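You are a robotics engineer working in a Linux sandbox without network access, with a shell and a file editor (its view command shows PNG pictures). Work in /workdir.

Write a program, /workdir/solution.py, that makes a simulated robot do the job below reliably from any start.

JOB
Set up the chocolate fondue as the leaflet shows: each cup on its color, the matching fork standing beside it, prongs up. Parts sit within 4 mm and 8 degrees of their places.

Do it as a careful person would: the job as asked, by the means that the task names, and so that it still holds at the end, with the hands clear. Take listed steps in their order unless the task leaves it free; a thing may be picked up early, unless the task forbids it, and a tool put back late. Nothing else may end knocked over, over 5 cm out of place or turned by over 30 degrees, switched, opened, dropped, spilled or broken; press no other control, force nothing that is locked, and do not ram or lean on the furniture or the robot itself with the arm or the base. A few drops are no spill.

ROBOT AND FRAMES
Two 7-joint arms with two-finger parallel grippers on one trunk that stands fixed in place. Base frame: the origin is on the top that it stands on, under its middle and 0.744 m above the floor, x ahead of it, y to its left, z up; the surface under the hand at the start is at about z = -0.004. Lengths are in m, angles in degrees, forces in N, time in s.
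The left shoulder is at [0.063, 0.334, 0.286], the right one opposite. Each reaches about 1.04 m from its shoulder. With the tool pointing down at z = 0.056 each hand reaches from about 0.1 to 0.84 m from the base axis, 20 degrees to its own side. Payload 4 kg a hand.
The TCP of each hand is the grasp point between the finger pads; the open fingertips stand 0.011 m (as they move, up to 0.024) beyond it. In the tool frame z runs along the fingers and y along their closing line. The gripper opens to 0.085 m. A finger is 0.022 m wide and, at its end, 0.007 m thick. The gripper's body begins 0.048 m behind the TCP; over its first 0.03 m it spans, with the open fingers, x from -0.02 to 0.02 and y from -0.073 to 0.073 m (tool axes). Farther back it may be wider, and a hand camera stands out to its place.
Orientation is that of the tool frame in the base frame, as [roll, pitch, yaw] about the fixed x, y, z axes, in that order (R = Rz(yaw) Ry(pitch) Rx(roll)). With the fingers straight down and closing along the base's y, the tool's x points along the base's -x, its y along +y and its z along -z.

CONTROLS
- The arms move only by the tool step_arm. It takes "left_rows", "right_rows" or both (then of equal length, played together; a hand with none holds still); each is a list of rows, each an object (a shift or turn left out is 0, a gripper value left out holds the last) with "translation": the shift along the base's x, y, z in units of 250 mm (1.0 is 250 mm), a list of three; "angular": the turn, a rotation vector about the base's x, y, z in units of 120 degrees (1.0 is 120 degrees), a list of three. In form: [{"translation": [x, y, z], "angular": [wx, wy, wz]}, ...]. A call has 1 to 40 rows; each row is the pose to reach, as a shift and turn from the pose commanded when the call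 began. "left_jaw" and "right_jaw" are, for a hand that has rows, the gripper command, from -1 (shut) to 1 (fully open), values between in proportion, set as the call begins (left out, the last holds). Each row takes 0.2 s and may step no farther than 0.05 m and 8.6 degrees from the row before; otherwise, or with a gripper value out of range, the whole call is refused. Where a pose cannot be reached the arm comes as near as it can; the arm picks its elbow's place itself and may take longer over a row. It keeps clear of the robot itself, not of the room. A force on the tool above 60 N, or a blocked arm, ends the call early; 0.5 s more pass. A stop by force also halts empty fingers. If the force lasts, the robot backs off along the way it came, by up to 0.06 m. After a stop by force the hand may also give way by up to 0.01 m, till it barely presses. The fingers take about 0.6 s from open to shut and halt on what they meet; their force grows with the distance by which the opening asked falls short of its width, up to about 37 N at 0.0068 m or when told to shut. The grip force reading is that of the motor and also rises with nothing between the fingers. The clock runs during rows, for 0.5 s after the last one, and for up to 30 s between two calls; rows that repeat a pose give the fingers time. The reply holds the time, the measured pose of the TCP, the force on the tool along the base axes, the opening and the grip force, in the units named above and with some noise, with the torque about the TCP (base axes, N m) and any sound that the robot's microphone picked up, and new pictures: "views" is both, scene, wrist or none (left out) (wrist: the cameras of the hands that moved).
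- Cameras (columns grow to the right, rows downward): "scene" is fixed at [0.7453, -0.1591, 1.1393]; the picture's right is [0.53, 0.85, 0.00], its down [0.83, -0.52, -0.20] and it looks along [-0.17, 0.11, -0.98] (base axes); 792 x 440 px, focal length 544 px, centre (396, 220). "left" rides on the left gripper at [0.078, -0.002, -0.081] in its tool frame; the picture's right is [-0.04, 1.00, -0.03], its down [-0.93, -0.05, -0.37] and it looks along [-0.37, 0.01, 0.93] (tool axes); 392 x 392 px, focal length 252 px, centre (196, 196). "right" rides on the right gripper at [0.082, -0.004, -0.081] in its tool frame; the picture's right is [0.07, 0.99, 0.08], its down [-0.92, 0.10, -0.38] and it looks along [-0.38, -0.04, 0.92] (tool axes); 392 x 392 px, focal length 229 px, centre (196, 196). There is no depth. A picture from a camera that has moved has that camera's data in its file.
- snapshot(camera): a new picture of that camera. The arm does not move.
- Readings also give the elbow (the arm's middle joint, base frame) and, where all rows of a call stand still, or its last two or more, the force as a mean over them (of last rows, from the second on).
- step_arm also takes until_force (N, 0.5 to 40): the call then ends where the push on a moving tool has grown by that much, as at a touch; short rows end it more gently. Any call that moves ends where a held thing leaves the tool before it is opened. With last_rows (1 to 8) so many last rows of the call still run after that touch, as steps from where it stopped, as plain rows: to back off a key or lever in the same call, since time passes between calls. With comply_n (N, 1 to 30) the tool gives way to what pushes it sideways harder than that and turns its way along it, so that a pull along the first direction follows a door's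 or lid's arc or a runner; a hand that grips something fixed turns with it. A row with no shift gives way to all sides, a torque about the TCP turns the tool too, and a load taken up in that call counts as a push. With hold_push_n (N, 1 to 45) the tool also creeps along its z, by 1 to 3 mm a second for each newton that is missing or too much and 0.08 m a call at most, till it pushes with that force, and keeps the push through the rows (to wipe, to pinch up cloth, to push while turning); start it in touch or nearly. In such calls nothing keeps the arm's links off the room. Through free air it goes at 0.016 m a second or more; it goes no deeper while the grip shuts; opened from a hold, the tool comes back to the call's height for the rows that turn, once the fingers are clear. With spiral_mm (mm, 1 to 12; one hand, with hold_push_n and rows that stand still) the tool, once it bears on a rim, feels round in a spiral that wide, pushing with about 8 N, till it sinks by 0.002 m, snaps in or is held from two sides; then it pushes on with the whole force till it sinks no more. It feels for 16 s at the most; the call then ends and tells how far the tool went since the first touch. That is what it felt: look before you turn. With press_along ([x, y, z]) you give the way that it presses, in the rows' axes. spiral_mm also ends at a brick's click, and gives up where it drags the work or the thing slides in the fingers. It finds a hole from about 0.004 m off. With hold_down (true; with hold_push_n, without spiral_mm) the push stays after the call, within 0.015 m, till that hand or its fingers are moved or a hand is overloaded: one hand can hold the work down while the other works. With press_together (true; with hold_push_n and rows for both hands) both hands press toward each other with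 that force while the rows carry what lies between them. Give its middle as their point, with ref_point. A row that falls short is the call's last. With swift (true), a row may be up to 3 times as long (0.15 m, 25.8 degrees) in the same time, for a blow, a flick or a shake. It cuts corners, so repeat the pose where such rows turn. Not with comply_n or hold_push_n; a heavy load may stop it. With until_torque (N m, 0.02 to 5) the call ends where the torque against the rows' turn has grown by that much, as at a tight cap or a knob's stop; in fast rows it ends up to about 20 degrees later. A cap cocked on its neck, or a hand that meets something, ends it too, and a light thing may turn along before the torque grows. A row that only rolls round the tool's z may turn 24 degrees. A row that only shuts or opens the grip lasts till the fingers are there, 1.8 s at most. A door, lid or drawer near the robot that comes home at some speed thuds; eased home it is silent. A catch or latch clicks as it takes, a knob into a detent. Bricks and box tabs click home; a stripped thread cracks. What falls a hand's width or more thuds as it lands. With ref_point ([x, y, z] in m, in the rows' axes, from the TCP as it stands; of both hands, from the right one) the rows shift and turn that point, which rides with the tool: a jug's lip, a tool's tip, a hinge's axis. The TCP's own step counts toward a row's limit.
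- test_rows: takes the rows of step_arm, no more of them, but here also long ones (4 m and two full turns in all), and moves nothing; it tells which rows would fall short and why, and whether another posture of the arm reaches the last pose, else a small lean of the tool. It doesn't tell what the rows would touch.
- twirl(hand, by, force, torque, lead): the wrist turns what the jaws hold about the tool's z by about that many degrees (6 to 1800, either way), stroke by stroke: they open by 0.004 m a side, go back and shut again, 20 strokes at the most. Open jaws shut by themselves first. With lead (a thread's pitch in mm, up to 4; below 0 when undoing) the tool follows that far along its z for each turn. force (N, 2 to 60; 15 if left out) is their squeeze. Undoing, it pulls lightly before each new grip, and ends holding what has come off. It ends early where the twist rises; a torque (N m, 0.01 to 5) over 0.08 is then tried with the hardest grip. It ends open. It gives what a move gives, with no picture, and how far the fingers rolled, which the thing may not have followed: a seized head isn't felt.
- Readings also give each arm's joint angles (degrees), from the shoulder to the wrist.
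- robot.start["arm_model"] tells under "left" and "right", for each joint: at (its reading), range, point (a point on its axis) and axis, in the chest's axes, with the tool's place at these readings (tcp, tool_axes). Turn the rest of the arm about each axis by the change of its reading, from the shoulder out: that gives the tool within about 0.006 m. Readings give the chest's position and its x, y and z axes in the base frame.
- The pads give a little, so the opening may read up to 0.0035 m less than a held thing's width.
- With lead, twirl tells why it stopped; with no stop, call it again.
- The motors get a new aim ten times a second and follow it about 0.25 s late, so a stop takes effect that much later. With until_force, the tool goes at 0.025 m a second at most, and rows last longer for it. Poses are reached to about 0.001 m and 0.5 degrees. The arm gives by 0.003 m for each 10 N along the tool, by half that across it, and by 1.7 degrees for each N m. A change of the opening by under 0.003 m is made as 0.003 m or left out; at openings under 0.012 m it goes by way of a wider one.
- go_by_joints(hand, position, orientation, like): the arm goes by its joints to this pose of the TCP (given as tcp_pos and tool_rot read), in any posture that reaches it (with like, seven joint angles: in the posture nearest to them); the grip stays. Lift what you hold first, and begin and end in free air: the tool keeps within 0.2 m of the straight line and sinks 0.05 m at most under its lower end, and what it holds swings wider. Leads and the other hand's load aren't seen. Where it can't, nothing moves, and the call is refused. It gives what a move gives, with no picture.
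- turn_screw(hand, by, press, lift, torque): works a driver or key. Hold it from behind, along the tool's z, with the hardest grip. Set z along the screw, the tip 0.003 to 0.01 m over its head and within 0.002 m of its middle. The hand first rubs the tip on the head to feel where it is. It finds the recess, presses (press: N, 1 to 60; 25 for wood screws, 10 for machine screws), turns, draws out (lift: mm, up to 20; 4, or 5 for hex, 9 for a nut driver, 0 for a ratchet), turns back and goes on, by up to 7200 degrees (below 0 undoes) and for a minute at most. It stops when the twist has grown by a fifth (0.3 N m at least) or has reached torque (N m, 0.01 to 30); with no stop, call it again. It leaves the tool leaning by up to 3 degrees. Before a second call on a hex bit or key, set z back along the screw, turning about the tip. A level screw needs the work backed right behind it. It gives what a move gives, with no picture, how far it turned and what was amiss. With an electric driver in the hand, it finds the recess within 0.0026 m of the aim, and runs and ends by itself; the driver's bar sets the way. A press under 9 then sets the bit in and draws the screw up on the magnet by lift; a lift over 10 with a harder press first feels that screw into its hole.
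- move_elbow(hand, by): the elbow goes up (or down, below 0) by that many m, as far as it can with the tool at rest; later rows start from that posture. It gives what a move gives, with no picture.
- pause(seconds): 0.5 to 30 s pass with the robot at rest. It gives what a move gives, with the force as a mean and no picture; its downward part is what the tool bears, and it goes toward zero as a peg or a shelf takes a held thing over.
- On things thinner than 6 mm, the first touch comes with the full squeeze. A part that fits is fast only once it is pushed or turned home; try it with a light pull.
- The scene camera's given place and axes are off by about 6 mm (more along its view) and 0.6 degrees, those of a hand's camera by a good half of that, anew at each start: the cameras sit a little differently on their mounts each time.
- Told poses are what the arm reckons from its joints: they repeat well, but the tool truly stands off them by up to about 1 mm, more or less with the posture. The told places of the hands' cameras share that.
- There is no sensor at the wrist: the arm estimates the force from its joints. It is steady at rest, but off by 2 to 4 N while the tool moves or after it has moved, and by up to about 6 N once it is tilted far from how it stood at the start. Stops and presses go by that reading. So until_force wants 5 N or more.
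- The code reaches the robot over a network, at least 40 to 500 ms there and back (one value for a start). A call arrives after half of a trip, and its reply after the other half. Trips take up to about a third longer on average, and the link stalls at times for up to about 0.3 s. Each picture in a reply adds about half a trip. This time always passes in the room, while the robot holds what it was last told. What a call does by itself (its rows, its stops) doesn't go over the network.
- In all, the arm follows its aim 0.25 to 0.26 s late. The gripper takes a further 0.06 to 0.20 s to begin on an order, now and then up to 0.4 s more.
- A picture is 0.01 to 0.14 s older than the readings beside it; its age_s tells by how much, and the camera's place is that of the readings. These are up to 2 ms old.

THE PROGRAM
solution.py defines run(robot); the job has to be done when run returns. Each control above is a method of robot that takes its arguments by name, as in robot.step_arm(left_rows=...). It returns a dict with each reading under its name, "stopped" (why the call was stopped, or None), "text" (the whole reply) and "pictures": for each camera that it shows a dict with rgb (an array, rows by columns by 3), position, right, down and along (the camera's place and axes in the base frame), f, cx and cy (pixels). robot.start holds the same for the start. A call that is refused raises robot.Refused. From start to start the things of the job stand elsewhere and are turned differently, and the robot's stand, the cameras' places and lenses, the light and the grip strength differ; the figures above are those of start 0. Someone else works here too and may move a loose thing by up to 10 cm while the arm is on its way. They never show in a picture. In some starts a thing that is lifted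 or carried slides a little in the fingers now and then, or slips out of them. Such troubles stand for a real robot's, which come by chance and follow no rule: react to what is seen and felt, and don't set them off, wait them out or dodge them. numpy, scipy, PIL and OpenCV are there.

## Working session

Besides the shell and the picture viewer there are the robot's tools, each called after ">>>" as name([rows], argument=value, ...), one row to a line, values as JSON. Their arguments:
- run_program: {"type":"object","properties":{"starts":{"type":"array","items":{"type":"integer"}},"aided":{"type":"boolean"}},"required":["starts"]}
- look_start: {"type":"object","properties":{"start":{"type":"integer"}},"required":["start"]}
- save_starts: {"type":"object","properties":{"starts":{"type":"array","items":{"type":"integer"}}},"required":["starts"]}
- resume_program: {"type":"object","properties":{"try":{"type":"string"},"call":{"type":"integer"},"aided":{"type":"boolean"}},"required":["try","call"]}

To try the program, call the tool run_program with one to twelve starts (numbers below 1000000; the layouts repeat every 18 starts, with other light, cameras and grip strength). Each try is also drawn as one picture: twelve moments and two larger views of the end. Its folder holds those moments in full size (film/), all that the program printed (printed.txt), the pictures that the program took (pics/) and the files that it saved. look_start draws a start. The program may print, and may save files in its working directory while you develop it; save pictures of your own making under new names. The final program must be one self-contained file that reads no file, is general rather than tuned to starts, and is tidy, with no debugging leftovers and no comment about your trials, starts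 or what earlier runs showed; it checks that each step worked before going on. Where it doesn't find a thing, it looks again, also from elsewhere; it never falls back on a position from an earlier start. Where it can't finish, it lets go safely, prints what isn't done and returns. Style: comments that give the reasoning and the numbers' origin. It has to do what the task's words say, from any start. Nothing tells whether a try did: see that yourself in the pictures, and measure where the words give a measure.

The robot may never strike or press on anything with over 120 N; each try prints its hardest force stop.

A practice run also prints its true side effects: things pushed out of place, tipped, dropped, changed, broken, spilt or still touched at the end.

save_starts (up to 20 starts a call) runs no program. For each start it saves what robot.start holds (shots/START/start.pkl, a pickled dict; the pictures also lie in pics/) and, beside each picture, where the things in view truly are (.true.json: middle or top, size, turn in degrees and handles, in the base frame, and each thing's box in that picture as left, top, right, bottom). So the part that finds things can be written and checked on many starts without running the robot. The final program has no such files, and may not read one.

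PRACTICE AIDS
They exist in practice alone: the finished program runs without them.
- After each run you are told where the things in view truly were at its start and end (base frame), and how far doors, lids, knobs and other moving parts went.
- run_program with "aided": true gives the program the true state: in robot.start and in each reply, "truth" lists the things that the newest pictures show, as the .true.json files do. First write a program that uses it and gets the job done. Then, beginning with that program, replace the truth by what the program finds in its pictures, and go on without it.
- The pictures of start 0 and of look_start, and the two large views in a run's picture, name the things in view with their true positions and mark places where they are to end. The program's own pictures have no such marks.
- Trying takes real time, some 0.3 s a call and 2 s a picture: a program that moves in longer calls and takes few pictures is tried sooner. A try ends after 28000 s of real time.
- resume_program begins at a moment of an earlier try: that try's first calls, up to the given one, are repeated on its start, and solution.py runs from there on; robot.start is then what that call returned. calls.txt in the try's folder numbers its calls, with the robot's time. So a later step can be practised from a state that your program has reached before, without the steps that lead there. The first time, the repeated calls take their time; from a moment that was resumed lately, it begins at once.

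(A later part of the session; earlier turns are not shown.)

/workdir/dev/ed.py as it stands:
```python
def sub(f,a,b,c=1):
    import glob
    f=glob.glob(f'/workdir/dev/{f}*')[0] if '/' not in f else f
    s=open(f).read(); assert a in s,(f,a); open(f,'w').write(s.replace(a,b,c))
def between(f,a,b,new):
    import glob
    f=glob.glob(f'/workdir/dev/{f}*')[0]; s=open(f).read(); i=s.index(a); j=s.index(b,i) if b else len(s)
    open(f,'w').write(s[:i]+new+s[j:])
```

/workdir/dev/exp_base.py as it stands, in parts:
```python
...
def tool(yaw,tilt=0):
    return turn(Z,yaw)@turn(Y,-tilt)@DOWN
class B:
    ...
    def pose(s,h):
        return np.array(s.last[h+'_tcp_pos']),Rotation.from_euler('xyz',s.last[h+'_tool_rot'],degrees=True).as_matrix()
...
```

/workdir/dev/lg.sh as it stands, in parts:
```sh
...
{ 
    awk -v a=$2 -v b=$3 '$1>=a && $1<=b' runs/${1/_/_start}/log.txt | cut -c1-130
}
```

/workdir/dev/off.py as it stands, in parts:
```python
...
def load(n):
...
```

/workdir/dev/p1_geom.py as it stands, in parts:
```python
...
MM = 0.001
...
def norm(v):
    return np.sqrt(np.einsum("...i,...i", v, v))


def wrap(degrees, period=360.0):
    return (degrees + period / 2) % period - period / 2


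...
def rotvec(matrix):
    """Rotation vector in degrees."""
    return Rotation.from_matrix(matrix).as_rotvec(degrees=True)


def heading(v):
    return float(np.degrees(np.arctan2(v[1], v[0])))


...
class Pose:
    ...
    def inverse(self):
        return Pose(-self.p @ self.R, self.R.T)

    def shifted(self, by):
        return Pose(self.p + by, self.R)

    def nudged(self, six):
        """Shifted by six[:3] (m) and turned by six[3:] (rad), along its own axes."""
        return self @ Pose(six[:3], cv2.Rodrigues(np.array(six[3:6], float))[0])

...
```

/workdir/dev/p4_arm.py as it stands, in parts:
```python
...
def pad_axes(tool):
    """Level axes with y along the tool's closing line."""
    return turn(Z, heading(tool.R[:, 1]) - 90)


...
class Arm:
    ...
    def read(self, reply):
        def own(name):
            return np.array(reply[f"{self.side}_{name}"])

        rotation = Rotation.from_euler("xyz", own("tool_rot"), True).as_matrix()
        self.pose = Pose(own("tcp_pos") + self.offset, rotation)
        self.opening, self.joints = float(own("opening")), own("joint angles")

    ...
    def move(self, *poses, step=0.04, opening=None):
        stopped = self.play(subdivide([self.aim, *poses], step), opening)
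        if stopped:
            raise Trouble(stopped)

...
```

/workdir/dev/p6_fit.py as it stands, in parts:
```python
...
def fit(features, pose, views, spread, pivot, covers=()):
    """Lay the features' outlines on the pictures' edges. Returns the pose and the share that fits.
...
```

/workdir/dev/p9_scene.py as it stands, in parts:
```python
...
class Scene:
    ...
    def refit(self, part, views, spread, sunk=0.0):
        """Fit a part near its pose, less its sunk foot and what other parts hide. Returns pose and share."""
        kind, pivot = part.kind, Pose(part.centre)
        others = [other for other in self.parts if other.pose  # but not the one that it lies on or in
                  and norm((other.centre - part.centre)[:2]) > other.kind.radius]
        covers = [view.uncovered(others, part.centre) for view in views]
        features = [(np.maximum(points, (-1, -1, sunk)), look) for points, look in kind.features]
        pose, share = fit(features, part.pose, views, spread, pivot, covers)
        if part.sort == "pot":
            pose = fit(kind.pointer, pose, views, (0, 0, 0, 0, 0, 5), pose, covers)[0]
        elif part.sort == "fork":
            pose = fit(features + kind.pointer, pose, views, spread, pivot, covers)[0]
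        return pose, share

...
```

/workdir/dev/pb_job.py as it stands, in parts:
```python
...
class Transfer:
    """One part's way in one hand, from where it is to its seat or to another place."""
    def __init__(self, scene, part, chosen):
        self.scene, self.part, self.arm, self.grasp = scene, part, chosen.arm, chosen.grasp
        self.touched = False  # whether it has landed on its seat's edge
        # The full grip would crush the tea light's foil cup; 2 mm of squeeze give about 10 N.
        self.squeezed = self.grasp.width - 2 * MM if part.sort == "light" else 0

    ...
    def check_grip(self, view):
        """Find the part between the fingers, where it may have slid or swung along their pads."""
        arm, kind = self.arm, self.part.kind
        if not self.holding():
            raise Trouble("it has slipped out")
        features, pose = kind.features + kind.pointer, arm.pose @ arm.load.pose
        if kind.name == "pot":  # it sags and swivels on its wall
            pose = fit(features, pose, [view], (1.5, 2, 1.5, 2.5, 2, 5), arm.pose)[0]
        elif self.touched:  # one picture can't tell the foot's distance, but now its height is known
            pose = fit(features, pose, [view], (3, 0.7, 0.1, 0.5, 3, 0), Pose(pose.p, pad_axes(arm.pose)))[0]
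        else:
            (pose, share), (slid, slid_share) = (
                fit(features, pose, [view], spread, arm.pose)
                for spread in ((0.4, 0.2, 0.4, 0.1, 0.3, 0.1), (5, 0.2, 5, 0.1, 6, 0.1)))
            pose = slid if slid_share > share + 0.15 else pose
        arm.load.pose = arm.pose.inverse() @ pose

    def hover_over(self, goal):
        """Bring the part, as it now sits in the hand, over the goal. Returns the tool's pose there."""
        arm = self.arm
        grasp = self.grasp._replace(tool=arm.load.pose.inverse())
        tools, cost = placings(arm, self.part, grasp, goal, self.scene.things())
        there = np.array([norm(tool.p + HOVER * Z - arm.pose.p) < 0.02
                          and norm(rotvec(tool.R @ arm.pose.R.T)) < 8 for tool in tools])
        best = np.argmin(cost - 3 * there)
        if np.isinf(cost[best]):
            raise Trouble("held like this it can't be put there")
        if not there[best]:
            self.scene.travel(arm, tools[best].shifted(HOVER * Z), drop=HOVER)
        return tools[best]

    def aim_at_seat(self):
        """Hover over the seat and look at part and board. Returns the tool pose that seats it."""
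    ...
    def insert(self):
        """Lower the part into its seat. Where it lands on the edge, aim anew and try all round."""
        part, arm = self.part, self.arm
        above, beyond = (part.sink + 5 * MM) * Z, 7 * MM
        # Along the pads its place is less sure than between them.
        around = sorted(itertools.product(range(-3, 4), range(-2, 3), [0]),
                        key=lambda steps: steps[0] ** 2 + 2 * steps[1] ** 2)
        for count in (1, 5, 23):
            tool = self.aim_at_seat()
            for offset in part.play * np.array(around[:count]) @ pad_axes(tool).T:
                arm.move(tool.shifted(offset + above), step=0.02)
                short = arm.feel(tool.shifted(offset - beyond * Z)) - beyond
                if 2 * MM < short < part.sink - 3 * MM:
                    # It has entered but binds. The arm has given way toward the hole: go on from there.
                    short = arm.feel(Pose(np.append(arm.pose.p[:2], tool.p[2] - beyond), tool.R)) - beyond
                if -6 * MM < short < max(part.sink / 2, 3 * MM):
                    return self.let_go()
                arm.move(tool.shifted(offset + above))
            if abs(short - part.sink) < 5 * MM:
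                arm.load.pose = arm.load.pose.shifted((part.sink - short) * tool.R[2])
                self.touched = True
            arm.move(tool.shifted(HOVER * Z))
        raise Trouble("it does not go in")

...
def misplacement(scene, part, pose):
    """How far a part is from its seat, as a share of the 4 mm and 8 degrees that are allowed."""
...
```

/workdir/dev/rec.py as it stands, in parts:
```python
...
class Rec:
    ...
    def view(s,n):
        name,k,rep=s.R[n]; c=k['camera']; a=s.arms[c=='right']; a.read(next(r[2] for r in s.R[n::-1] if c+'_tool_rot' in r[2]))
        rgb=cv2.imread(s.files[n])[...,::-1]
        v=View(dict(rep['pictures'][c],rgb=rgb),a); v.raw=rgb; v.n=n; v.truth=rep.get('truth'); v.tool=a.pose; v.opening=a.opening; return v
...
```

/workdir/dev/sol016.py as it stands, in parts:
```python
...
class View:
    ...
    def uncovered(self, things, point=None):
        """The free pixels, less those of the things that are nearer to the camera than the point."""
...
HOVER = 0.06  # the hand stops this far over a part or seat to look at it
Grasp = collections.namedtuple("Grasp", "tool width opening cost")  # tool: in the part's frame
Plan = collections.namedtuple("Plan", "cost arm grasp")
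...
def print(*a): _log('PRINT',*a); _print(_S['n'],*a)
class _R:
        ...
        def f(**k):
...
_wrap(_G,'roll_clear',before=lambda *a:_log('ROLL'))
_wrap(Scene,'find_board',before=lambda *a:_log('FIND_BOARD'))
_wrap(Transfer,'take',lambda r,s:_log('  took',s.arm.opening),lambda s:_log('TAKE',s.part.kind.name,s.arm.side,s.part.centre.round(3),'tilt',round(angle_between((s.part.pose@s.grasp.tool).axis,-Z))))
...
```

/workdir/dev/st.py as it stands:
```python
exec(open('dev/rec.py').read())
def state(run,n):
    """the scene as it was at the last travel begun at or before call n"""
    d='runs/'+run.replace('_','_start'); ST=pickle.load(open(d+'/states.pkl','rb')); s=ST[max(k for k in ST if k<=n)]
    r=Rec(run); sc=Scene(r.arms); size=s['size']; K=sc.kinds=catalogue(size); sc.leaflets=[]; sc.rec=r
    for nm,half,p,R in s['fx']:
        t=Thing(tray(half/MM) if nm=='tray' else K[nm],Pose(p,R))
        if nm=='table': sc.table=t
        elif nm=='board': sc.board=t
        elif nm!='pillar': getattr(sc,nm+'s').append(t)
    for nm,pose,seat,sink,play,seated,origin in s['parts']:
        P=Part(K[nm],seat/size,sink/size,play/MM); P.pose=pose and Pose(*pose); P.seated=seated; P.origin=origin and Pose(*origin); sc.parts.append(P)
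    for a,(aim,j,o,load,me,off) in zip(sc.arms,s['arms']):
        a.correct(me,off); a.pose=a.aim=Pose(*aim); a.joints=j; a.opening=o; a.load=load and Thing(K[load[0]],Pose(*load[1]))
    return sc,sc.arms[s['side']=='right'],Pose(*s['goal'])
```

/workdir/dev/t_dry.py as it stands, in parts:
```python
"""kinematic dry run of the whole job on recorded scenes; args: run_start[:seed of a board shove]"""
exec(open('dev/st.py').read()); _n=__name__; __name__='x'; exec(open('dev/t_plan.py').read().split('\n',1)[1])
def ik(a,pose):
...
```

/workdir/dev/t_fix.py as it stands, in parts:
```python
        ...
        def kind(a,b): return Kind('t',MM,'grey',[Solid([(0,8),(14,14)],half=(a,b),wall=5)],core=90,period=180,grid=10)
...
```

```bash
cd /workdir && sed -i 's/slid_share > share + 0.15/slid_share > share + 0.3/' dev/pb_job.py && cat > dev/t_pot.py <<'E'
exec(open('dev/st.py').read())
import re
for run in sys.argv[1:]:
    L=open('runs/'+run.replace('_','_start')+'/log.txt').read().split('\n'); i=next(k for k,l in enumerate(L) if 'TAKE pot' in l)
    g=int(next(l for l in L[i:] if 'fit check_grip' in l).split()[0]); n=int(next(l for l in L[i:] if 'fit inspect' in l).split()[0])
    sc,arm,goal=state(run,g); P=sc.parts[13]; v=sc.rec.view(g); T=Transfer(sc,P,Plan(0,arm,Grasp(None,.006,0,0)))
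    a=arm.pose@arm.load.pose; T.check_grip(v); b=arm.pose@arm.load.pose
    sh=fit(P.kind.features+P.kind.pointer,b,[v],np.zeros(6),b)[1]
    hd=heading(arm.load.pose.R@-Y)
    arm.load=None; v=sc.rec.view(n); P.pose=sc.board.pose@P.seat; p,s=sc.refit(P,[v],(1.5,1.5,.3,1,1,1.5),P.sink)
    print(run,'handle in tool %.0f'%hd,'grip yaw %.1f'%wrap(heading(b.R[:,0])-heading(a.R[:,0])),((b.p-a.p)*1e3).round(1),'%.2f'%sh,'| seated yaw %.1f'%wrap(heading(p.R[:,0])-heading(P.pose.R[:,0])),((p.p-P.pose.p)*1e3).round(1),round(s,2),[round(t['yaw']-heading(P.pose.R[:,0]),1) for t in v.truth or [] if t['name']=='fondue pot'])
E
export OMP_NUM_THREADS=1; python3 dev/t_pot.py 016_44 016_45 016_46 016_47 016_48 016_49 020_50 020_51 020_53 020_72 020_55 020_56 020_57 020_58 020_59 020_60 020_61
cat > /tmp/a.py <<'E'
exec(open('dev/st.py').read())
for run,n,short in (('020_50',327,18.9),('020_58',377,17.1),('020_72',523,17.8)):
    sc,arm,goal=state(run,n); P=[p for p in sc.parts if p.kind is arm.load.kind][0]; v=sc.rec.view(n); T=Transfer(sc,P,Plan(0,arm,Grasp(None,.011,0,0)))
    a=arm.pose@arm.load.pose; arm.load.pose=arm.load.pose.shifted((P.sink-short*MM)*arm.pose.R[2]); T.touched=True; T.check_grip(v); b=arm.pose@arm.load.pose
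    print(run,((b.p-a.p)@pad_axes(arm.pose)*1e3).round(1),(rotvec(b.R@a.R.T)@pad_axes(arm.pose)).round(1))
    s=arm.side; F=[np.array(r[2][s+'_tcp_pos']) for r in sc.rec.R[n-4:n+45] if 'until_force' in r[1]]
    print([((f-F[0])@pad_axes(arm.pose)*1e3).round(1) for f in F if 0.005<F[0][2]-f[2]<.02][:1])
E
python3 /tmp/a.py
```

```text
016_44 handle in tool -30 grip yaw 0.1 [ 1.7  1.1 -0.4] 0.67 | seated yaw 0.1 [ 1.  -0.1  0.1] 0.75 [-0.6]
016_45 handle in tool 104 grip yaw 0.6 [ 1.1  3.1 -0.7] 0.55 | seated yaw 0.2 [-0.3  1.1  0.1] 0.85 [-0.5]
016_46 handle in tool -16 grip yaw 0.6 [ 1.8  1.5 -1.1] 0.67 | seated yaw 0.2 [ 1.1 -0.6  0.2] 0.71 [-0.0]
016_47 handle in tool -149 grip yaw -1.3 [ 0.5  1.6 -0.8] 0.46 | seated yaw 10.1 [-0.8 -0.5  0.1] 0.82 [-0.8]
016_48 handle in tool 16 grip yaw -0.6 [ 0.2 -2.6 -1.7] 0.63 | seated yaw 0.3 [ 0.9 -0.1  0.1] 0.84 [0.9]
016_49 handle in tool 16 grip yaw -1.4 [ 1.1 -1.4 -1.2] 0.60 | seated yaw 0.5 [ 0.4 -0.6  0.1] 0.76 [1.5]
020_50 handle in tool -91 grip yaw 0.8 [-3.6 -0.4 -2.2] 0.50 | seated yaw 3.6 [-0.3  0.   0.1] 0.8 []
020_51 handle in tool -89 grip yaw -1.0 [-2.9 -0.8 -0.4] 0.74 | seated yaw 0.6 [ 0.3 -0.3  0.2] 0.86 []
020_53 handle in tool -103 grip yaw -1.6 [-3.4 -0.5 -0.7] 0.51 | seated yaw -0.6 [ 0.3 -0.4  0.2] 0.84 []
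020_72 handle in tool -166 grip yaw 0.6 [ 3.5 -1.1 -0.8] 0.53 | seated yaw 6.0 [0.2 0.8 0.2] 0.78 []
020_55 handle in tool 1 grip yaw -1.2 [ 1.3 -1.6 -1.1] 0.56 | seated yaw 0.4 [2.  0.4 0.1] 0.76 []
020_56 handle in tool -104 grip yaw -0.6 [-4.   0.2 -0.8] 0.55 | seated yaw 0.2 [-0.8 -0.6  0.1] 0.83 []
020_57 handle in tool -108 grip yaw 2.9 [ 0.3  3.4 -2.7] 0.35 | seated yaw -1.9 [-1.5 -1.2  0. ] 0.76 []
020_58 handle in tool -90 grip yaw -0.1 [-3.8 -0.6 -0.3] 0.51 | seated yaw 0.0 [0.3 0.  0.1] 0.75 []
020_59 handle in tool -105 grip yaw -0.4 [-4.   0.3 -0.9] 0.40 | seated yaw -0.4 [ 0.5 -0.7  0.1] 0.81 []
020_60 handle in tool -44 grip yaw -0.6 [-1.9  2.2 -1.1] 0.57 | seated yaw -0.0 [0.6 0.9 0.2] 0.75 []
020_61 handle in tool -135 grip yaw -0.2 [-0.5 -1.4 -0.5] 0.43 | seated yaw -0.9 [-0.2 -1.2  0.1] 0.85 []
020_50 [ 1.9  0.3 -1.7] [-0.2 -0.3 -0. ]
[]
020_58 [-2.2 -0.  -0.4] [0. 2. 0.]
[array([  0.6,   1.5, -16.3])]
020_72 [-1.6 -0.  -0.7] [ 0.3 -2.  -0. ]
[array([ -2.9,   0.4, -16.7])]
```

```bash
cd /workdir && python3 - <<'E'
import sys; sys.path.insert(0,'dev')
from ed import *
between('pb','''        features, pose = kind.features + kind.pointer, arm.pose @ arm.load.pose''','    def hover_over','''        # The pot always sags a little. Other parts seldom move, so it takes a far better fit to show it.
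        firm = (1, 2, 1, 2.5, 1, 2) if kind.name == "pot" else (0.4, 0.2, 0.4, 0.1, 0.3, 0.1)
        (pose, share), (slid, slid_share) = (
            fit(kind.features + kind.pointer, arm.pose @ arm.load.pose, [view], spread, arm.pose)
            for spread in (firm, np.maximum(firm, (5, 0, 5, 0, 6, 0))))
        arm.load.pose = arm.pose.inverse() @ (slid if slid_share > share + 0.3 else pose)

''')
sub('pb','''        self.touched = False  # whether it has landed on its seat's edge
''','')
between('pb','            if abs(short - part.sink) < 5 * MM','            arm.move(tool.shifted(HOVER * Z))\n        raise','')
between('pb','        # Along the pads its place','            tool = self.aim_at_seat()','''        # The camera looks along the pads, so in that direction the part's place is least sure.
        around = sorted(itertools.product(range(-4, 5), range(-2, 3), [0]),
                        key=lambda steps: steps[0] ** 2 + 5 * steps[1] ** 2)
        for count in (1, 7, 27):
''')
sub('p9','''            pose = fit(kind.pointer, pose, views, (0, 0, 0, 0, 0, 5), pose, covers)[0]
''','''            turned, handle_share = fit(kind.pointer, pose, views, (0, 0, 0, 0, 0, 5), pose, covers)
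            print('hs %.2f'%handle_share,end=' '); pose=turned
''')
E
export OMP_NUM_THREADS=1; python3 dev/t_pot.py 016_44 016_45 016_46 016_47 016_48 016_49 020_50 020_51 020_53 020_72 020_55 020_56 020_57 020_58 020_59 020_60 020_61 | awk '{print $2,$3,$7}' | paste -s
cat > /tmp/a.py <<'E'
exec(open('dev/st.py').read())
for run in '016_44 016_45 016_46 016_47 016_48 020_50 020_51 020_53 020_72 020_55 020_56 020_57 020_58 020_59 020_60 020_61'.split():
    L=open('runs/'+run.replace('_','_start')+'/log.txt').read().split('\n'); i=[k for k,l in enumerate(L) if 'aligned' in l][5]
    n=int(next(l for l in L[i:] if 'FIND_BOARD' in l).split()[0]); sc,arm,goal=state(run,n); r=sc.rec
    V=[r.view(k) for k in r.shots if int(L[i].split()[0])<k<=n]; out=[]
    for P in sc.parts[:6]+sc.parts[13:]:
        P.pose.p[2]=sc.board.pose(P.seat.p)[2]; p,s=sc.refit(P,V,(1.5,1.5,.3,1,1,1.5),P.sink); out.append('%.2f/%.2f'%(s,misplacement(sc,P,p)))
        if P.sort=='pot': out.append('yaw %.1f'%wrap(heading(p.R[:,0])-heading(sc.board.pose.R[:,0])))
    print(run,' '.join(out).replace('0.','.'))
E
python3 /tmp/a.py
```

```text
0.71 016_44 -30	0.39 016_45 104	0.72 016_46 -16	0.19 016_47 -148	0.71 016_48 15	0.70 016_49 16	0.46 020_50 -89	0.45 020_51 -90	0.46 020_53 -103	0.27 020_72 -166	0.71 020_55 1	0.45 020_56 -104	0.33 020_57 -107	0.48 020_58 -89	0.49 020_59 -104	0.70 020_60 -44	0.28 020_61 -135
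hs 0.61 016_44 .74/.27 .76/.27 .75/.25 .70/.18 .63/.13 .70/.30 .86/.17 yaw -.5 .81/.19 .83/.11 .73/.12 .75/.13 .81/.09 .74/.16
hs 0.62 016_45 .66/.14 .67/.33 .73/.17 .73/.39 .77/.39 .70/.24 .88/.19 yaw -.7 .40/.24 .64/.38 .74/.21 .77/.19 .83/.14 .79/.26
hs 0.56 016_46 .58/.33 .63/.28 .69/.54 .62/.30 .61/.15 .62/.35 .84/.16 yaw -.8 .71/.13 .72/.07 .66/.13 .76/.25 .70/.19 .73/.30
hs 0.60 016_47 .69/.10 .70/.19 .68/.15 .75/.20 .68/.38 .72/.19 .85/.24 yaw -1.1 .79/.29 .81/.19 .85/.23 .74/.17 .83/.30 .81/.24
hs 0.50 016_48 .69/.56 .76/.37 .66/.37 .77/.09 .76/.27 .74/.19 .89/.25 yaw 1.6 .76/.17 .72/.10 .76/.15 .78/.34 .86/.15 .83/.23
hs 0.53 020_50 .68/.24 .70/.28 .69/.38 .69/.27 .56/.18 .58/.32 .84/.73 yaw 5.9 .77/.26 .72/.07 .67/.13 .71/.23 .77/.23 .82/.29
hs 0.51 020_51 .63/.25 .65/.27 .69/.31 .77/.13 .68/.13 .68/.18 .85/.31 yaw 2.5 .74/.27 .62/.15 .72/.16 .75/.31 .86/.16 .81/.44
hs 0.53 020_53 .74/.25 .66/.19 .71/.50 .72/.28 .69/.20 .69/.24 .88/.25 yaw 1.2 .83/.15 .78/.18 .73/.12 .70/.08 .79/.06 .77/.09
hs 0.57 020_72 .67/.28 .65/.13 .68/.13 .71/.14 .75/.21 .72/.14 .86/.12 yaw -.7 .84/.18 .79/.16 .67/.22 .72/.23 .79/.21 .83/.30
hs 0.56 020_55 .63/.26 .64/.18 .60/.35 .63/.34 .62/.28 .55/.23 .84/.40 yaw 2.7 .80/.11 .72/.26 .68/.23 .74/.25 .83/.16 .78/.21
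hs 0.52 020_56 .67/.46 .70/.42 .69/.32 .70/.25 .63/.33 .62/.15 .86/.25 yaw 2.0 .81/.42 .76/.40 .62/.17 .69/.24 .74/.05 .80/.13
hs 0.49 020_57 .74/.26 .77/.25 .73/.25 .76/.17 .67/.19 .67/.20 .83/.59 yaw -1.5 .78/.18 .79/.14 .70/.09 .75/.11 .81/.21 .78/.12
hs 0.55 020_58 .75/.21 .78/.28 .75/.59 .82/.11 .65/.10 .73/.47 .80/.16 yaw 1.3 .84/.12 .79/.11 .73/.11 .77/.24 .86/.25 .79/.17
hs 0.51 020_59 .70/.24 .64/.19 .70/.20 .77/.15 .72/.11 .72/.27 .84/.19 yaw -.0 .78/.31 .85/.19 .80/.03 .81/.18 .84/.17 .78/.22
hs 0.54 020_60 .63/.27 .61/.23 .64/.28 .65/.38 .65/.43 .65/.19 .82/.12 yaw .9 .56/.10 .70/.21 .81/.10 .71/.12 .74/.20 .70/.29
hs 0.57 020_61 .66/.23 .62/.41 .68/.22 .73/.31 .63/.26 .67/.20 .78/.34 yaw .4 .72/.12 .85/.26 .88/.32 .74/.18 .71/.36 .68/.34
```

```bash
cd /workdir && python3 - <<'E'
import sys; sys.path.insert(0,'dev')
from ed import *
sub('p9','''            print('hs %.2f'%handle_share,end=' '); pose=turned
''','''            pose = turned if handle_share > self.SURE else pose
''')
E
cat > /tmp/a.py <<'E'
exec(open('dev/st.py').read())
for run in sys.argv[1:]:
    L=open('runs/'+run.replace('_','_start')+'/log.txt').read().split('\n'); i=[k for k,l in enumerate(L) if 'aligned' in l][5]
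    n=int(next(l for l in L[i:] if 'FIND_BOARD' in l).split()[0]); sc,arm,goal=state(run,n); r=sc.rec
    V=[r.view(k) for k in r.shots if int(L[i].split()[0])<k<=n]; out=[]; B=sc.board
    for d in ((0,0,0),(.005,-.006,.03),(.03,.02,.1)):
        p=B.pose.nudged([d[0],d[1],0,0,0,d[2]])
        for sp in ((6,6,0,0,0,2),(1,1,0,0,0,.3)): p,s=fit(B.kind.features,p,V,sp,p,[v.uncovered(sc.parts) for v in V])
        o=B.pose.inverse()@p; out.append('%.2f %s %.1f'%(s,(o.p[:2]*1e3).round(1),heading(o.R[:,0])))
    # hover views in which the holes failed
    for l in L[:i]:
        if 'fit fit_board' in l and ' v1 ' in l and float(l.split()[4])<.34:
            n=int(l.split()[0]); sc,arm,goal=state(run,n); v=sc.rec.view(n); B=sc.board
            p,s=fit(B.kind.features,B.pose,[v],(1,1,.5,0,0,.2),B.pose,[v.uncovered([q for q in sc.parts if q.seated]+v.load)]); out.append(f'| {arm.load.kind.name} {s:.2f} {norm(p.p-B.pose.p)*1e3:.1f}')
    print(run,' '.join(out))
E
export OMP_NUM_THREADS=1; python3 /tmp/a.py 016_44 016_45 016_46 016_47 016_48 020_50 020_51 020_53 > /tmp/o1 & python3 /tmp/a.py 020_72 020_55 020_56 020_57 020_58 020_59 020_60 020_61; wait; cat /tmp/o1
```

```text
020_72 0.82 [-0.3 -0. ] 0.0 0.82 [-0.3 -0. ] 0.0 0.24 [36.   7.6] 3.7 | rest 0.63 0.2
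020_55 0.64 [0.3 0.2] 0.0 0.64 [0.3 0.2] 0.0 0.14 [34.7 27.9] 6.4 | rest 0.66 0.2
020_56 0.68 [-0.3 -0.1] 0.0 0.68 [-0.3 -0.1] 0.0 0.17 [39.5 25.8] 5.1 | pot 0.66 0.0
020_57 0.84 [-0.3  0. ] 0.0 0.84 [-0.3  0. ] 0.0 0.61 [33.  0.] -0.0 | rest 0.74 0.1
020_58 0.80 [ 0.  -0.1] -0.0 0.80 [ 0.  -0.1] -0.0 0.65 [37.4  0. ] -0.0 | rest 0.76 0.3 | pot 0.79 0.0
020_59 0.69 [-0.1 -0.1] 0.0 0.69 [-0.1 -0.1] 0.0 0.60 [36.  -0.1] 0.0
020_60 0.78 [0.1 0.4] 0.1 0.78 [0.1 0.5] 0.1 0.22 [45.5  8.9] 4.1
020_61 0.75 [-0.4  0.3] 0.0 0.75 [-0.4  0.3] 0.0 0.32 [35.1 25.9] 1.7
016_44 0.83 [0.  0.2] 0.0 0.83 [0.  0.2] 0.0 0.18 [37.9 12.4] 5.1
016_45 0.76 [0.3 0.3] -0.0 0.76 [0.3 0.3] -0.0 0.18 [30.1 10.2] 7.9 | rest 0.60 0.1
016_46 0.72 [-0.1  0.2] 0.1 0.72 [-0.1  0.2] 0.1 0.28 [22.4 10.3] 6.7
016_47 0.80 [ 0.2 -0.5] 0.0 0.80 [ 0.2 -0.5] 0.0 0.25 [26.2 10.4] 8.0 | rest 0.53 0.1
016_48 0.81 [-0.1 -0.1] -0.0 0.81 [-0.1 -0.1] -0.0 0.30 [18.1  5.9] 3.7 | rest 0.70 0.1
020_50 0.79 [-0.2  0.1] -0.0 0.79 [-0.1  0.1] 0.0 0.29 [37.  12.7] 6.5
020_51 0.82 [-0.4 -0.2] -0.0 0.82 [-0.4 -0.2] -0.0 0.30 [31.8 11.8] 6.0 | pot 0.76 0.0
020_53 0.71 [-0.2 -0.2] -0.0 0.71 [-0.2 -0.2] -0.0 0.22 [36.6 13.3] 6.3
```

```bash
cd /workdir && wc -l dev/p*.py && cat dev/p1_*.py dev/p2_*.py dev/p3_*.py dev/p4_*.py
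```

```text
   79 dev/p1_geom.py
  107 dev/p2_kin.py
   89 dev/p3_shapes.py
  186 dev/p4_arm.py
  105 dev/p5_view.py
  192 dev/p6_fit.py
   75 dev/p7_board.py
   68 dev/p8_kinds.py
  279 dev/p9_scene.py
  107 dev/pa_plan.py
  312 dev/pb_job.py
 1599 total
import collections
import copy
import itertools

import cv2
import numpy as np
from scipy import ndimage
from scipy.optimize import least_squares, linear_sum_assignment
from scipy.spatial.transform import Rotation

MM = 0.001
X, Y, Z = np.eye(3)
DOWN = np.diag([-1.0, 1.0, -1.0])  # the tool with its fingers down, closing along the base's y


# ---------------------------------------------------------------- geometry

def unit(v):
    v = np.asarray(v, float)
    return v / np.maximum(np.linalg.norm(v, axis=-1, keepdims=True), 1e-12)


def norm(v):
    return np.sqrt(np.einsum("...i,...i", v, v))


def wrap(degrees, period=360.0):
    return (degrees + period / 2) % period - period / 2


def turn(axis, degrees):
    return cv2.Rodrigues(unit(axis) * np.radians(degrees))[0]


def rotvec(matrix):
    """Rotation vector in degrees."""
    return Rotation.from_matrix(matrix).as_rotvec(degrees=True)


def heading(v):
    return float(np.degrees(np.arctan2(v[1], v[0])))


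def spun(pose, degrees, point):
    """The pose turned about the vertical through the point."""
    return Pose(point, turn(Z, degrees)) @ pose.shifted(-np.asarray(point))


def angle_between(a, b):
    return float(np.degrees(np.arccos(np.clip(unit(a) @ unit(b), -1, 1))))


class Pose:
    """A rigid placement: pose @ pose chains two of them, pose(points) carries points along."""

    def __init__(self, p=(0, 0, 0), R=np.eye(3)):
        self.p, self.R = np.array(p, float), np.array(R, float)

    def __matmul__(self, other):
        return Pose(self.p + self.R @ other.p, self.R @ other.R)

    def __call__(self, points):
        return np.asarray(points) @ self.R.T + self.p

    def inverse(self):
        return Pose(-self.p @ self.R, self.R.T)

    def shifted(self, by):
        return Pose(self.p + by, self.R)

    def nudged(self, six):
        """Shifted by six[:3] (m) and turned by six[3:] (rad), along its own axes."""
        return self @ Pose(six[:3], cv2.Rodrigues(np.array(six[3:6], float))[0])

    @property
    def axis(self):
        return self.R[:, 2]


# ---------------------------------------------------------------- the arm's joints

def about(axis, degrees):
    """A stack of rotations about the y or z axis."""
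    c, s = np.cos(np.radians(degrees)), np.sin(np.radians(degrees))
    i, j, k = (2, 0, 1) if axis == "y" else (0, 1, 2)
    R = np.zeros(c.shape + (3, 3))
    R[..., i, i], R[..., i, j], R[..., j, i], R[..., j, j], R[..., k, k] = c, -s, s, c, 1
    return R


class Chain:
    """An arm as ball joint, elbow, ball joint, with the lengths and senses of its told model.

    This leaves out side offsets of about 1 cm. It only has to tell which poses are in reach and
    in which posture; the robot solves the exact angles itself."""

    SWIVELS = np.array([0.0, 20, -20, 40, -40, 60, -60])  # of the elbow, from straight up
    MARGINS = np.array([15.0, 10, 15, 6, 15, 9, 18])  # kept to the joints' limits, degrees
    LEAST_BEND = 24.0  # a straighter elbow makes small tool moves into large joint moves

    def __init__(self, model, chest):
        point, axis = chest(model["point"]), np.array(model["axis"]) @ chest.R.T
        tcp, at = chest(model["tcp"]), np.array(model["at"])
        self.shoulder = np.append(point[0, :2], point[1, 2])
        links = [point[3] - point[1], point[5] - point[3], tcp - point[5]]
        self.upper, self.fore, self.hand = norm(links)
        self.sense = np.ones(7)
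        self.sense[::2] = np.sign(np.sum(axis[::2] * np.array([Z] + links), axis=1))
        limits = np.array(model["range"])
        self.low, self.high = limits[:, 0] + self.MARGINS, limits[:, 1] - self.MARGINS
        self.low[3] = self.LEAST_BEND
        self.flange = np.eye(3)
        self.flange = self.forward(at)[3].T @ chest.R @ np.array(model["tool_axes"]).T

    def forward(self, q):
        """Elbow, wrist, TCP and tool rotation at these readings."""
        a = np.moveaxis(q * self.sense, -1, 0)
        R = about("z", a[0]) @ about("y", a[1])
        elbow = self.shoulder + self.upper * R[..., 2]
        R = R @ about("z", a[2]) @ about("y", a[3])
        wrist = elbow + self.fore * R[..., 2]
        R = R @ about("z", a[4]) @ about("y", a[5]) @ about("z", a[6]) @ self.flange
        return elbow, wrist, wrist + self.hand * R[..., 2], R

    def postures(self, p, R):
        """Joint angles [pose, swivel, 7] for stacked tool poses, and the degrees each has to spare."""
        reach = p - self.hand * R[..., 2] - self.shoulder
        d = norm(reach)[:, None, None]
        along = unit(reach)[:, None]
        up = unit(Z - along * along[..., 2:])
        swivel = np.radians(self.SWIVELS)[:, None]
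        out = up * np.cos(swivel) + np.cross(along, up) * np.sin(swivel)
        foot = (self.upper ** 2 - self.fore ** 2 + d ** 2) / (2 * d)
        upper = along * foot + out * np.sqrt(np.maximum(self.upper ** 2 - foot ** 2, 0))
        tool = (R @ self.flange.T)[:, None]
        frame, angles = np.eye(3), []
        for link in (upper, reach[:, None] - upper, np.broadcast_to(tool[..., 2], upper.shape)):
            v = (unit(link)[..., None, :] @ frame)[..., 0, :]
            angles += [np.degrees(np.arctan2(v[..., 1], v[..., 0])),
                       np.degrees(np.arccos(np.clip(v[..., 2], -1, 1)))]
            if len(angles) != 4:  # of a ball joint's two solutions, the one that is less twisted
                flip = np.abs(angles[-2]) > 120
                angles[-2:] = wrap(angles[-2] + 180 * flip), np.where(flip, -1, 1) * angles[-1]
            frame = frame @ about("z", angles[-2]) @ about("y", angles[-1])
        roll = np.swapaxes(frame, -1, -2) @ tool
        angles.append(np.degrees(np.arctan2(roll[..., 1, 0], roll[..., 0, 0])))
        q = np.stack(angles, -1) * self.sense
        spare = np.minimum(q - self.low, self.high - q).min(-1)
        # With joint 6 near zero two axes line up, and joints 5 and 7 would whirl.
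        return q, np.minimum(spare, np.abs(q[..., 5]) - 15)

    def easiest(self, p, R, drop=0.0):
        """For each pose, the best posture from which the tool can go straight down by drop.

        Also returns its strain: near 0 at ease, infinite out of reach."""
        (q, spare), (q_low, spare_low) = self.postures(p, R), self.postures(p - drop * Z, R)
        spare = np.min([spare, spare_low, 35 - np.abs(q_low - q).max(-1)], 0)
        strain = (self.SWIVELS / 50) ** 2 + np.sum((q[..., 2::2] / (90, 200, 150)) ** 2, -1)
        strain += 2 * np.exp(-np.abs(spare) / 8) + (q[..., 5] < 0)
        strain[spare < 0] = np.inf
        best = np.arange(len(p)), strain.argmin(1)
        return q[best], strain[best]

    def raised(self, pose, q, heights):
        """Pose and posture with the tool at least at each height, by the least moves of the joints."""
        error = pose.p - self.forward(q)[2]
        for height in heights:
            if height > pose.p[2] + 3 * MM:
                _, _, tcp, R = self.forward(q + np.eye(8, 7, -1))
                marks = np.hstack([tcp, 0.15 * R[..., 0], 0.15 * R[..., 2]])
                slopes, rise = marks[1:] - marks[0], min(height - pose.p[2], 0.02)
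                for _ in range(2):  # the second time without the joints that would pass their limits
                    move = np.linalg.solve(slopes @ slopes.T + 2e-7 * np.eye(7), slopes[:, 2] * rise)
                    slopes[np.where(move > 0, q > self.high, q < self.low)] = 0
                q = q + move
                pose = Pose(*self.forward(q)[2:]).shifted(error)
            yield pose, q

    def sweep(self, start, q_start, end, q_end):
        """Joints, TCPs and tool rotations on the straight way in joint space between two poses."""
        q = np.linspace(q_start, q_end, int(np.abs(q_end - q_start).max() / 2) + 3)
        _, _, p, R = self.forward(q)
        R[-1] = end.R
        return q, p + np.linspace(start.p - p[0], end.p - p[-1], len(q)), R


# ---------------------------------------------------------------- shapes

def circle(radius, z=0.0, count=32):
    a = (np.arange(count) + 0.5) * 2 * np.pi / count
    return np.stack([radius * np.cos(a), radius * np.sin(a), np.full(count, float(z))], 1)


class Solid:
    """A rectangle (half sides) grown by a radius that follows a (height, radius) profile.

    With no rectangle that is a turned shape. With a wall it is hollow and open at both ends."""

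    def __init__(self, profile, half=(0, 0), wall=0.0, bore=0.0, place=Pose()):
        self.heights, self.radii = np.array(profile, float).T
        self.half, self.wall, self.bore, self.place = np.append(half, 0), wall, bore, place
        self.points = np.vstack([self.ring(r, z) for z, r in profile])

    def scaled(self, by):
        return Solid(np.stack([self.heights, self.radii], 1) * by, self.half[:2] * by, self.wall * by,
                     self.bore * by, Pose(self.place.p * by, self.place.R))

    def ring(self, radius, z):
        ring = circle(radius, z)
        return self.place(ring + np.sign(circle(1)) * self.half)

    def skin(self, step=0.015):
        """Points all over its side, about a step apart."""
        low, high = self.heights[[0, -1]]
        rings = []
        for z in np.linspace(low, high, int((high - low) / step) + 2):
            ring = self.ring(np.interp(z, self.heights, self.radii), z)
            way = np.append(0, np.cumsum(norm(np.diff(ring, axis=0))))
            at = np.linspace(0, way[-1], int(way[-1] / step) + 5)
            rings.append(np.stack([np.interp(at, way, column) for column in ring.T], 1))
        return np.vstack(rings)

    def distance(self, points):
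        """From the surface; below 0 inside."""
        p = self.place.inverse()(points)
        corner = np.abs(p[..., :2]) - self.half[:2]
        out = norm(np.maximum(corner, 0)) + np.minimum(corner.max(-1), 0)
        out = out - np.interp(p[..., 2], self.heights, self.radii)
        if self.wall:
            out = np.maximum(out, -out - self.wall)
        if self.bore:
            out = np.maximum(out, self.bore - norm(p[..., :2]))
        over = np.maximum(self.heights[0] - p[..., 2], p[..., 2] - self.heights[-1])
        return np.hypot(np.maximum(out, 0), np.maximum(over, 0)) + np.minimum(np.maximum(out, over), 0)


def gaps(things, points, radii=0.0):
    """For each set of points or balls, its least distance from each thing; exact up to 4 cm."""
    columns = []
    for thing in things:
        gap = np.ones(points.shape[:-1])
        near = norm(points - thing.pose.p) - radii < thing.kind.extent + 0.04
        if near.any():
            gap[near] = thing.kind.distance(thing.pose.inverse()(points[near]))
        columns.append(np.min(gap - radii, -1))
    return np.stack(columns, -1)


def fingertip(opening):
    """How far the tips stand beyond the TCP: 11 mm open, 24.5 mm shut, on links 57 mm long."""
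    return np.sqrt(0.05715 ** 2 - (opening / 2 - 0.0055) ** 2) - 0.0326


def finger_balls(opening):
    """Rows of (x, y, z, radius) in the tool frame that fill both fingers and their linkages."""
    w, tip = opening / 2 / MM, fingertip(opening) / MM
    balls = [(x, w + 3.5, tip - 3.5, 3.5) for x in (-8, 0, 8)]
    balls += [(x, w + 6.5, tip - back, 6.5) for x in (-5.5, 0, 5.5) for back in (11, 19, 27, 35)]
    for t in np.linspace(0, 1, 4):
        y, z = (1 - t) * (w + 13) + t * 58, (1 - t) * (tip - 48) - t * 75
        balls += [(x, y, z, 13) for x in (-7, 7)]
    balls = np.array(balls) * MM
    return np.vstack([balls, balls * (1, -1, 1, 1)])


def hand_balls(camera):
    """The rest of the hand, 5 to 10 mm oversize: palm, body, wrist, back box, camera and bracket."""
    x, y, z = camera / MM
    return MM * np.array(
        [(0, side, -72, 24) for side in (-25, 0, 25)]
        + [(0, 0, -120, 46), (0, 0, -150, 46)] + [(0, 0, -back, 56) for back in (190, 230, 270, 310)]
        + [(-40, side, -back, 20) for side in (-15, 15) for back in (97, 112)]
        + [(x + 4, y, z - 14, 27), (55, 0, -112, 20)])


# ---------------------------------------------------------------- one arm

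class Trouble(Exception):
    """A step did not go as planned; the caller looks again and tries anew."""


def tool_rotation(spin, tilt=0.0):
    """Fingers down and the camera on the side opposite the heading spin; tilt leans them toward it."""
    return turn(Z, spin) @ turn(Y, -tilt) @ DOWN


def pad_axes(tool):
    """Level axes with y along the tool's closing line."""
    return turn(Z, heading(tool.R[:, 1]) - 90)


def stacked(poses):
    return np.array([pose.p for pose in poses]), np.array([pose.R for pose in poses])


def subdivide(poses, step):
    """The way through these poses, the first left out, in steps that a row may take."""
    rows = []
    for a, b in zip(poses, poses[1:]):
        w = rotvec(b.R @ a.R.T)
        count = int(np.ceil(max(norm(b.p - a.p) / step, norm(w) / 8.0) - 1e-6))
        rows += [Pose(a.p + t * (b.p - a.p), turn(w, t * norm(w)) @ a.R)
                 for t in np.arange(1, count + 1) / max(count, 1)]
    return rows or poses[-1:]


class Arm:
    FULL_OPENING = 0.085
    TOUCH = 6.0  # N; the force reading wanders by up to 4 N
    ROOM = 0.018  # kept to everything on the way from place to place

    def __init__(self, robot, side):
        self.robot, self.side = robot, side
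        start = robot.start
        chest = Pose(start["chest position"], np.array(start["chest axes"]).T)
        self.chain = Chain(start["arm_model"][side], chest)
        self.mount_error = np.zeros(6)  # of its camera, as Pose.nudged takes it
        self.offset = np.zeros(3)  # makes its readings agree with the other arm's
        self.load = None  # what it holds, with its pose in the tool frame
        self.read(start)
        self.camera = self.pose.inverse()(start["pictures"][side]["position"])
        self.balls = hand_balls(self.camera)
        # Rows count from the commanded pose. Following that, rather than the reading, keeps the
        # arm's half millimetre of scatter from adding up.
        self.aim = self.pose
        outward = np.sign(self.chain.shoulder[1])
        self.home = Pose(self.chain.shoulder + (0.31, 0.21 * outward, 0.05), tool_rotation(180))
        # The other arm waits at its own home, inside an upright slab from its shoulder to its hand.
        slab = Kind("arm", MM, "any", [Solid([(0, 95), (500, 95)], half=(200, 0))])
        self.neighbour = Thing(slab, Pose((self.chain.shoulder + self.home.p) * (0.5, -0.5, 0.5),
                                          turn(Z, -self.bearing(self.home.p))))

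    def read(self, reply):
        def own(name):
            return np.array(reply[f"{self.side}_{name}"])

        rotation = Rotation.from_euler("xyz", own("tool_rot"), True).as_matrix()
        self.pose = Pose(own("tcp_pos") + self.offset, rotation)
        self.opening, self.joints = float(own("opening")), own("joint angles")

    def correct(self, mount_error, offset):
        self.pose, self.aim = (pose.shifted(offset - self.offset) for pose in (self.pose, self.aim))
        self.mount_error, self.offset = mount_error, offset

    def bearing(self, point):
        return heading(point - self.chain.shoulder)

    def picture(self):
        return View(self.robot.snapshot(camera=self.side)["pictures"][self.side], self)

    def play(self, rows, opening=None, **options):
        """Send these poses as rows. Returns why the robot stopped early, or None."""
        if opening is not None:
            options[self.side + "_jaw"] = float(np.clip(2 * opening / self.FULL_OPENING - 1, -1, 1))
        options[self.side + "_rows"] = [
            {"translation": ((row.p - self.aim.p) / 0.25).tolist(),
             "angular": (rotvec(row.R @ self.aim.R.T) / 120).tolist()} for row in rows]
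        try:
            reply = self.robot.step_arm(**options)
        except self.robot.Refused as refusal:
            raise Trouble(str(refusal)) from refusal
        self.read(reply)
        way = unit(rows[-1].p - self.aim.p)
        reached = self.aim.shifted(way * (way @ (self.pose.p - self.aim.p)))
        self.settle(reached if reply["stopped"] else rows[-1])
        return reply["stopped"]

    def settle(self, aim):
        """Take aim as the commanded pose, unless the reading shows that the arm is elsewhere."""
        off, turned = self.pose.p - aim.p, rotvec(self.pose.R @ aim.R.T)
        share = 0.2 if norm(off) < 3 * MM and norm(turned) < 1.5 else 1.0
        self.aim = Pose(aim.p + share * off, turn(turned, share * norm(turned)) @ aim.R)

    def move(self, *poses, step=0.04, opening=None):
        stopped = self.play(subdivide([self.aim, *poses], step), opening)
        if stopped:
            raise Trouble(stopped)

    def feel(self, pose):
        """Creep toward the pose until the tool meets something. Returns the way that is left."""
        way = unit(pose.p - self.aim.p)
        self.play(subdivide([self.aim, pose], 2 * MM), until_force=self.TOUCH)
        return float(way @ (pose.p - self.pose.p))

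    def set_opening(self, opening):
        self.play([self.aim], opening)

    def posture(self, pose, drop=0.0):
        return self.chain.easiest(*stacked([pose]), drop)[0][0]

    def go_by_joints(self, pose, like):
        """This takes no notice of the things on the table; travel() does."""
        angles = Rotation.from_matrix(pose.R).as_euler("xyz", True)
        reply = self.robot.go_by_joints(hand=self.side, position=(pose.p - self.offset).tolist(),
                                        orientation=angles.tolist(), like=like.tolist())
        self.read(reply)
        self.settle(pose)
        if reply["stopped"]:
            raise Trouble(reply["stopped"])

    def clearance(self, q, p, R, things, opening, load=None):
        """For stacked postures and tool poses, the gap from hand, forearm and load to each thing."""
        balls = [self.balls, finger_balls(opening)]
        if load is not None:
            balls.append(np.pad(load.pose(load.kind.skin), ((0, 0), (0, 1))))
        balls = np.vstack(balls)
        elbow, wrist = self.chain.forward(q)[0], p - self.chain.hand * R[..., 2]
        forearm = np.stack([wrist + t * (elbow - wrist) for t in np.linspace(0.2, 1, 5)], 1)
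        centres = np.hstack([p[:, None] + balls[:, :3] @ np.swapaxes(R, 1, 2), forearm])
        return gaps(things + [self.neighbour], centres, np.append(balls[:, 3], [0.065] * 5))

    def routes(self, start, end):
        """Lists of stations: up, across and down, ever higher; then by way of random postures."""
        heights = np.arange(min(start[0].p[2], end[0].p[2], 0.4), 0.45, 0.012)
        ups, overs = (list(self.chain.raised(*station, heights)) for station in (start, end))
        for up, over in zip(ups, overs):
            yield start, up, over, end
        random, at_ease = np.random.default_rng(0), self.posture(self.home)
        for k, m in random.integers(len(heights), size=(300, 2)):
            q = random.normal((ups[k][1] + overs[m][1] + at_ease) / 3, 20)
            q = np.clip(q, self.chain.low, self.chain.high)
            via = Pose(*self.chain.forward(q)[2:])
            if np.all(np.abs(via.p - (0.5, 0, 0.3)) < (0.25, 0.5, 0.2)):  # over the table
                yield start, ups[k], (via, q), overs[m], end

    def way_to(self, goal, things, drop):
        """The sweeps of the lowest clear way: a lost load then falls least."""
        best = -0.012, None  # where no way has all the room, a third of it will do
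        for stations in self.routes((self.aim, self.joints), (goal, self.posture(goal, drop))):
            legs = [self.chain.sweep(*a, *b) for a, b in zip(stations, stations[1:])]
            rise, *across, fall = (self.clearance(*leg, things, self.opening, self.load) for leg in legs)
            # Near its two ends the hand may stay as close to a thing as it is there.
            spare = min(np.vstack(across).min() - self.ROOM, *(
                3 * np.min(gap - np.minimum(gap[0] - 3 * MM, 6 * MM)) for gap in (rise, fall[::-1])))
            if spare >= 0:
                return legs
            best = max(best, (spare, legs), key=lambda way: way[0])
        if best[1] is None:
            raise Trouble("there is no clear way")
        return best[1]

    def hop(self, q, p, R):
        """Follow a piece of a sweep. Where the robot refuses the whole of it, it takes the halves."""
        try:
            self.go_by_joints(Pose(p[-1], R[-1]), q[-1])
        except self.robot.Refused:
            if len(q) < 4:
                return self.move(Pose(p[-1], R[-1]))
            for half in np.array_split(np.arange(len(q)), 2):
                self.hop(q[half], p[half], R[half])

    def travel(self, goal, things, drop=0.0):
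        """The robot may pick a way of its own for a long sweep, above all with a load: so go in hops."""
        for q, p, R in self.way_to(goal, things, drop):
            hops = int(np.ceil(np.abs(q[-1] - q[0]).max() / (35 if self.load else 55)))
            for piece in np.array_split(np.arange(1, len(q)), hops) if hops else ():
                self.hop(q[piece], p[piece], R[piece])
        if norm(self.pose.p - goal.p) > 5 * MM:
            raise Trouble("the arm fell short")
```

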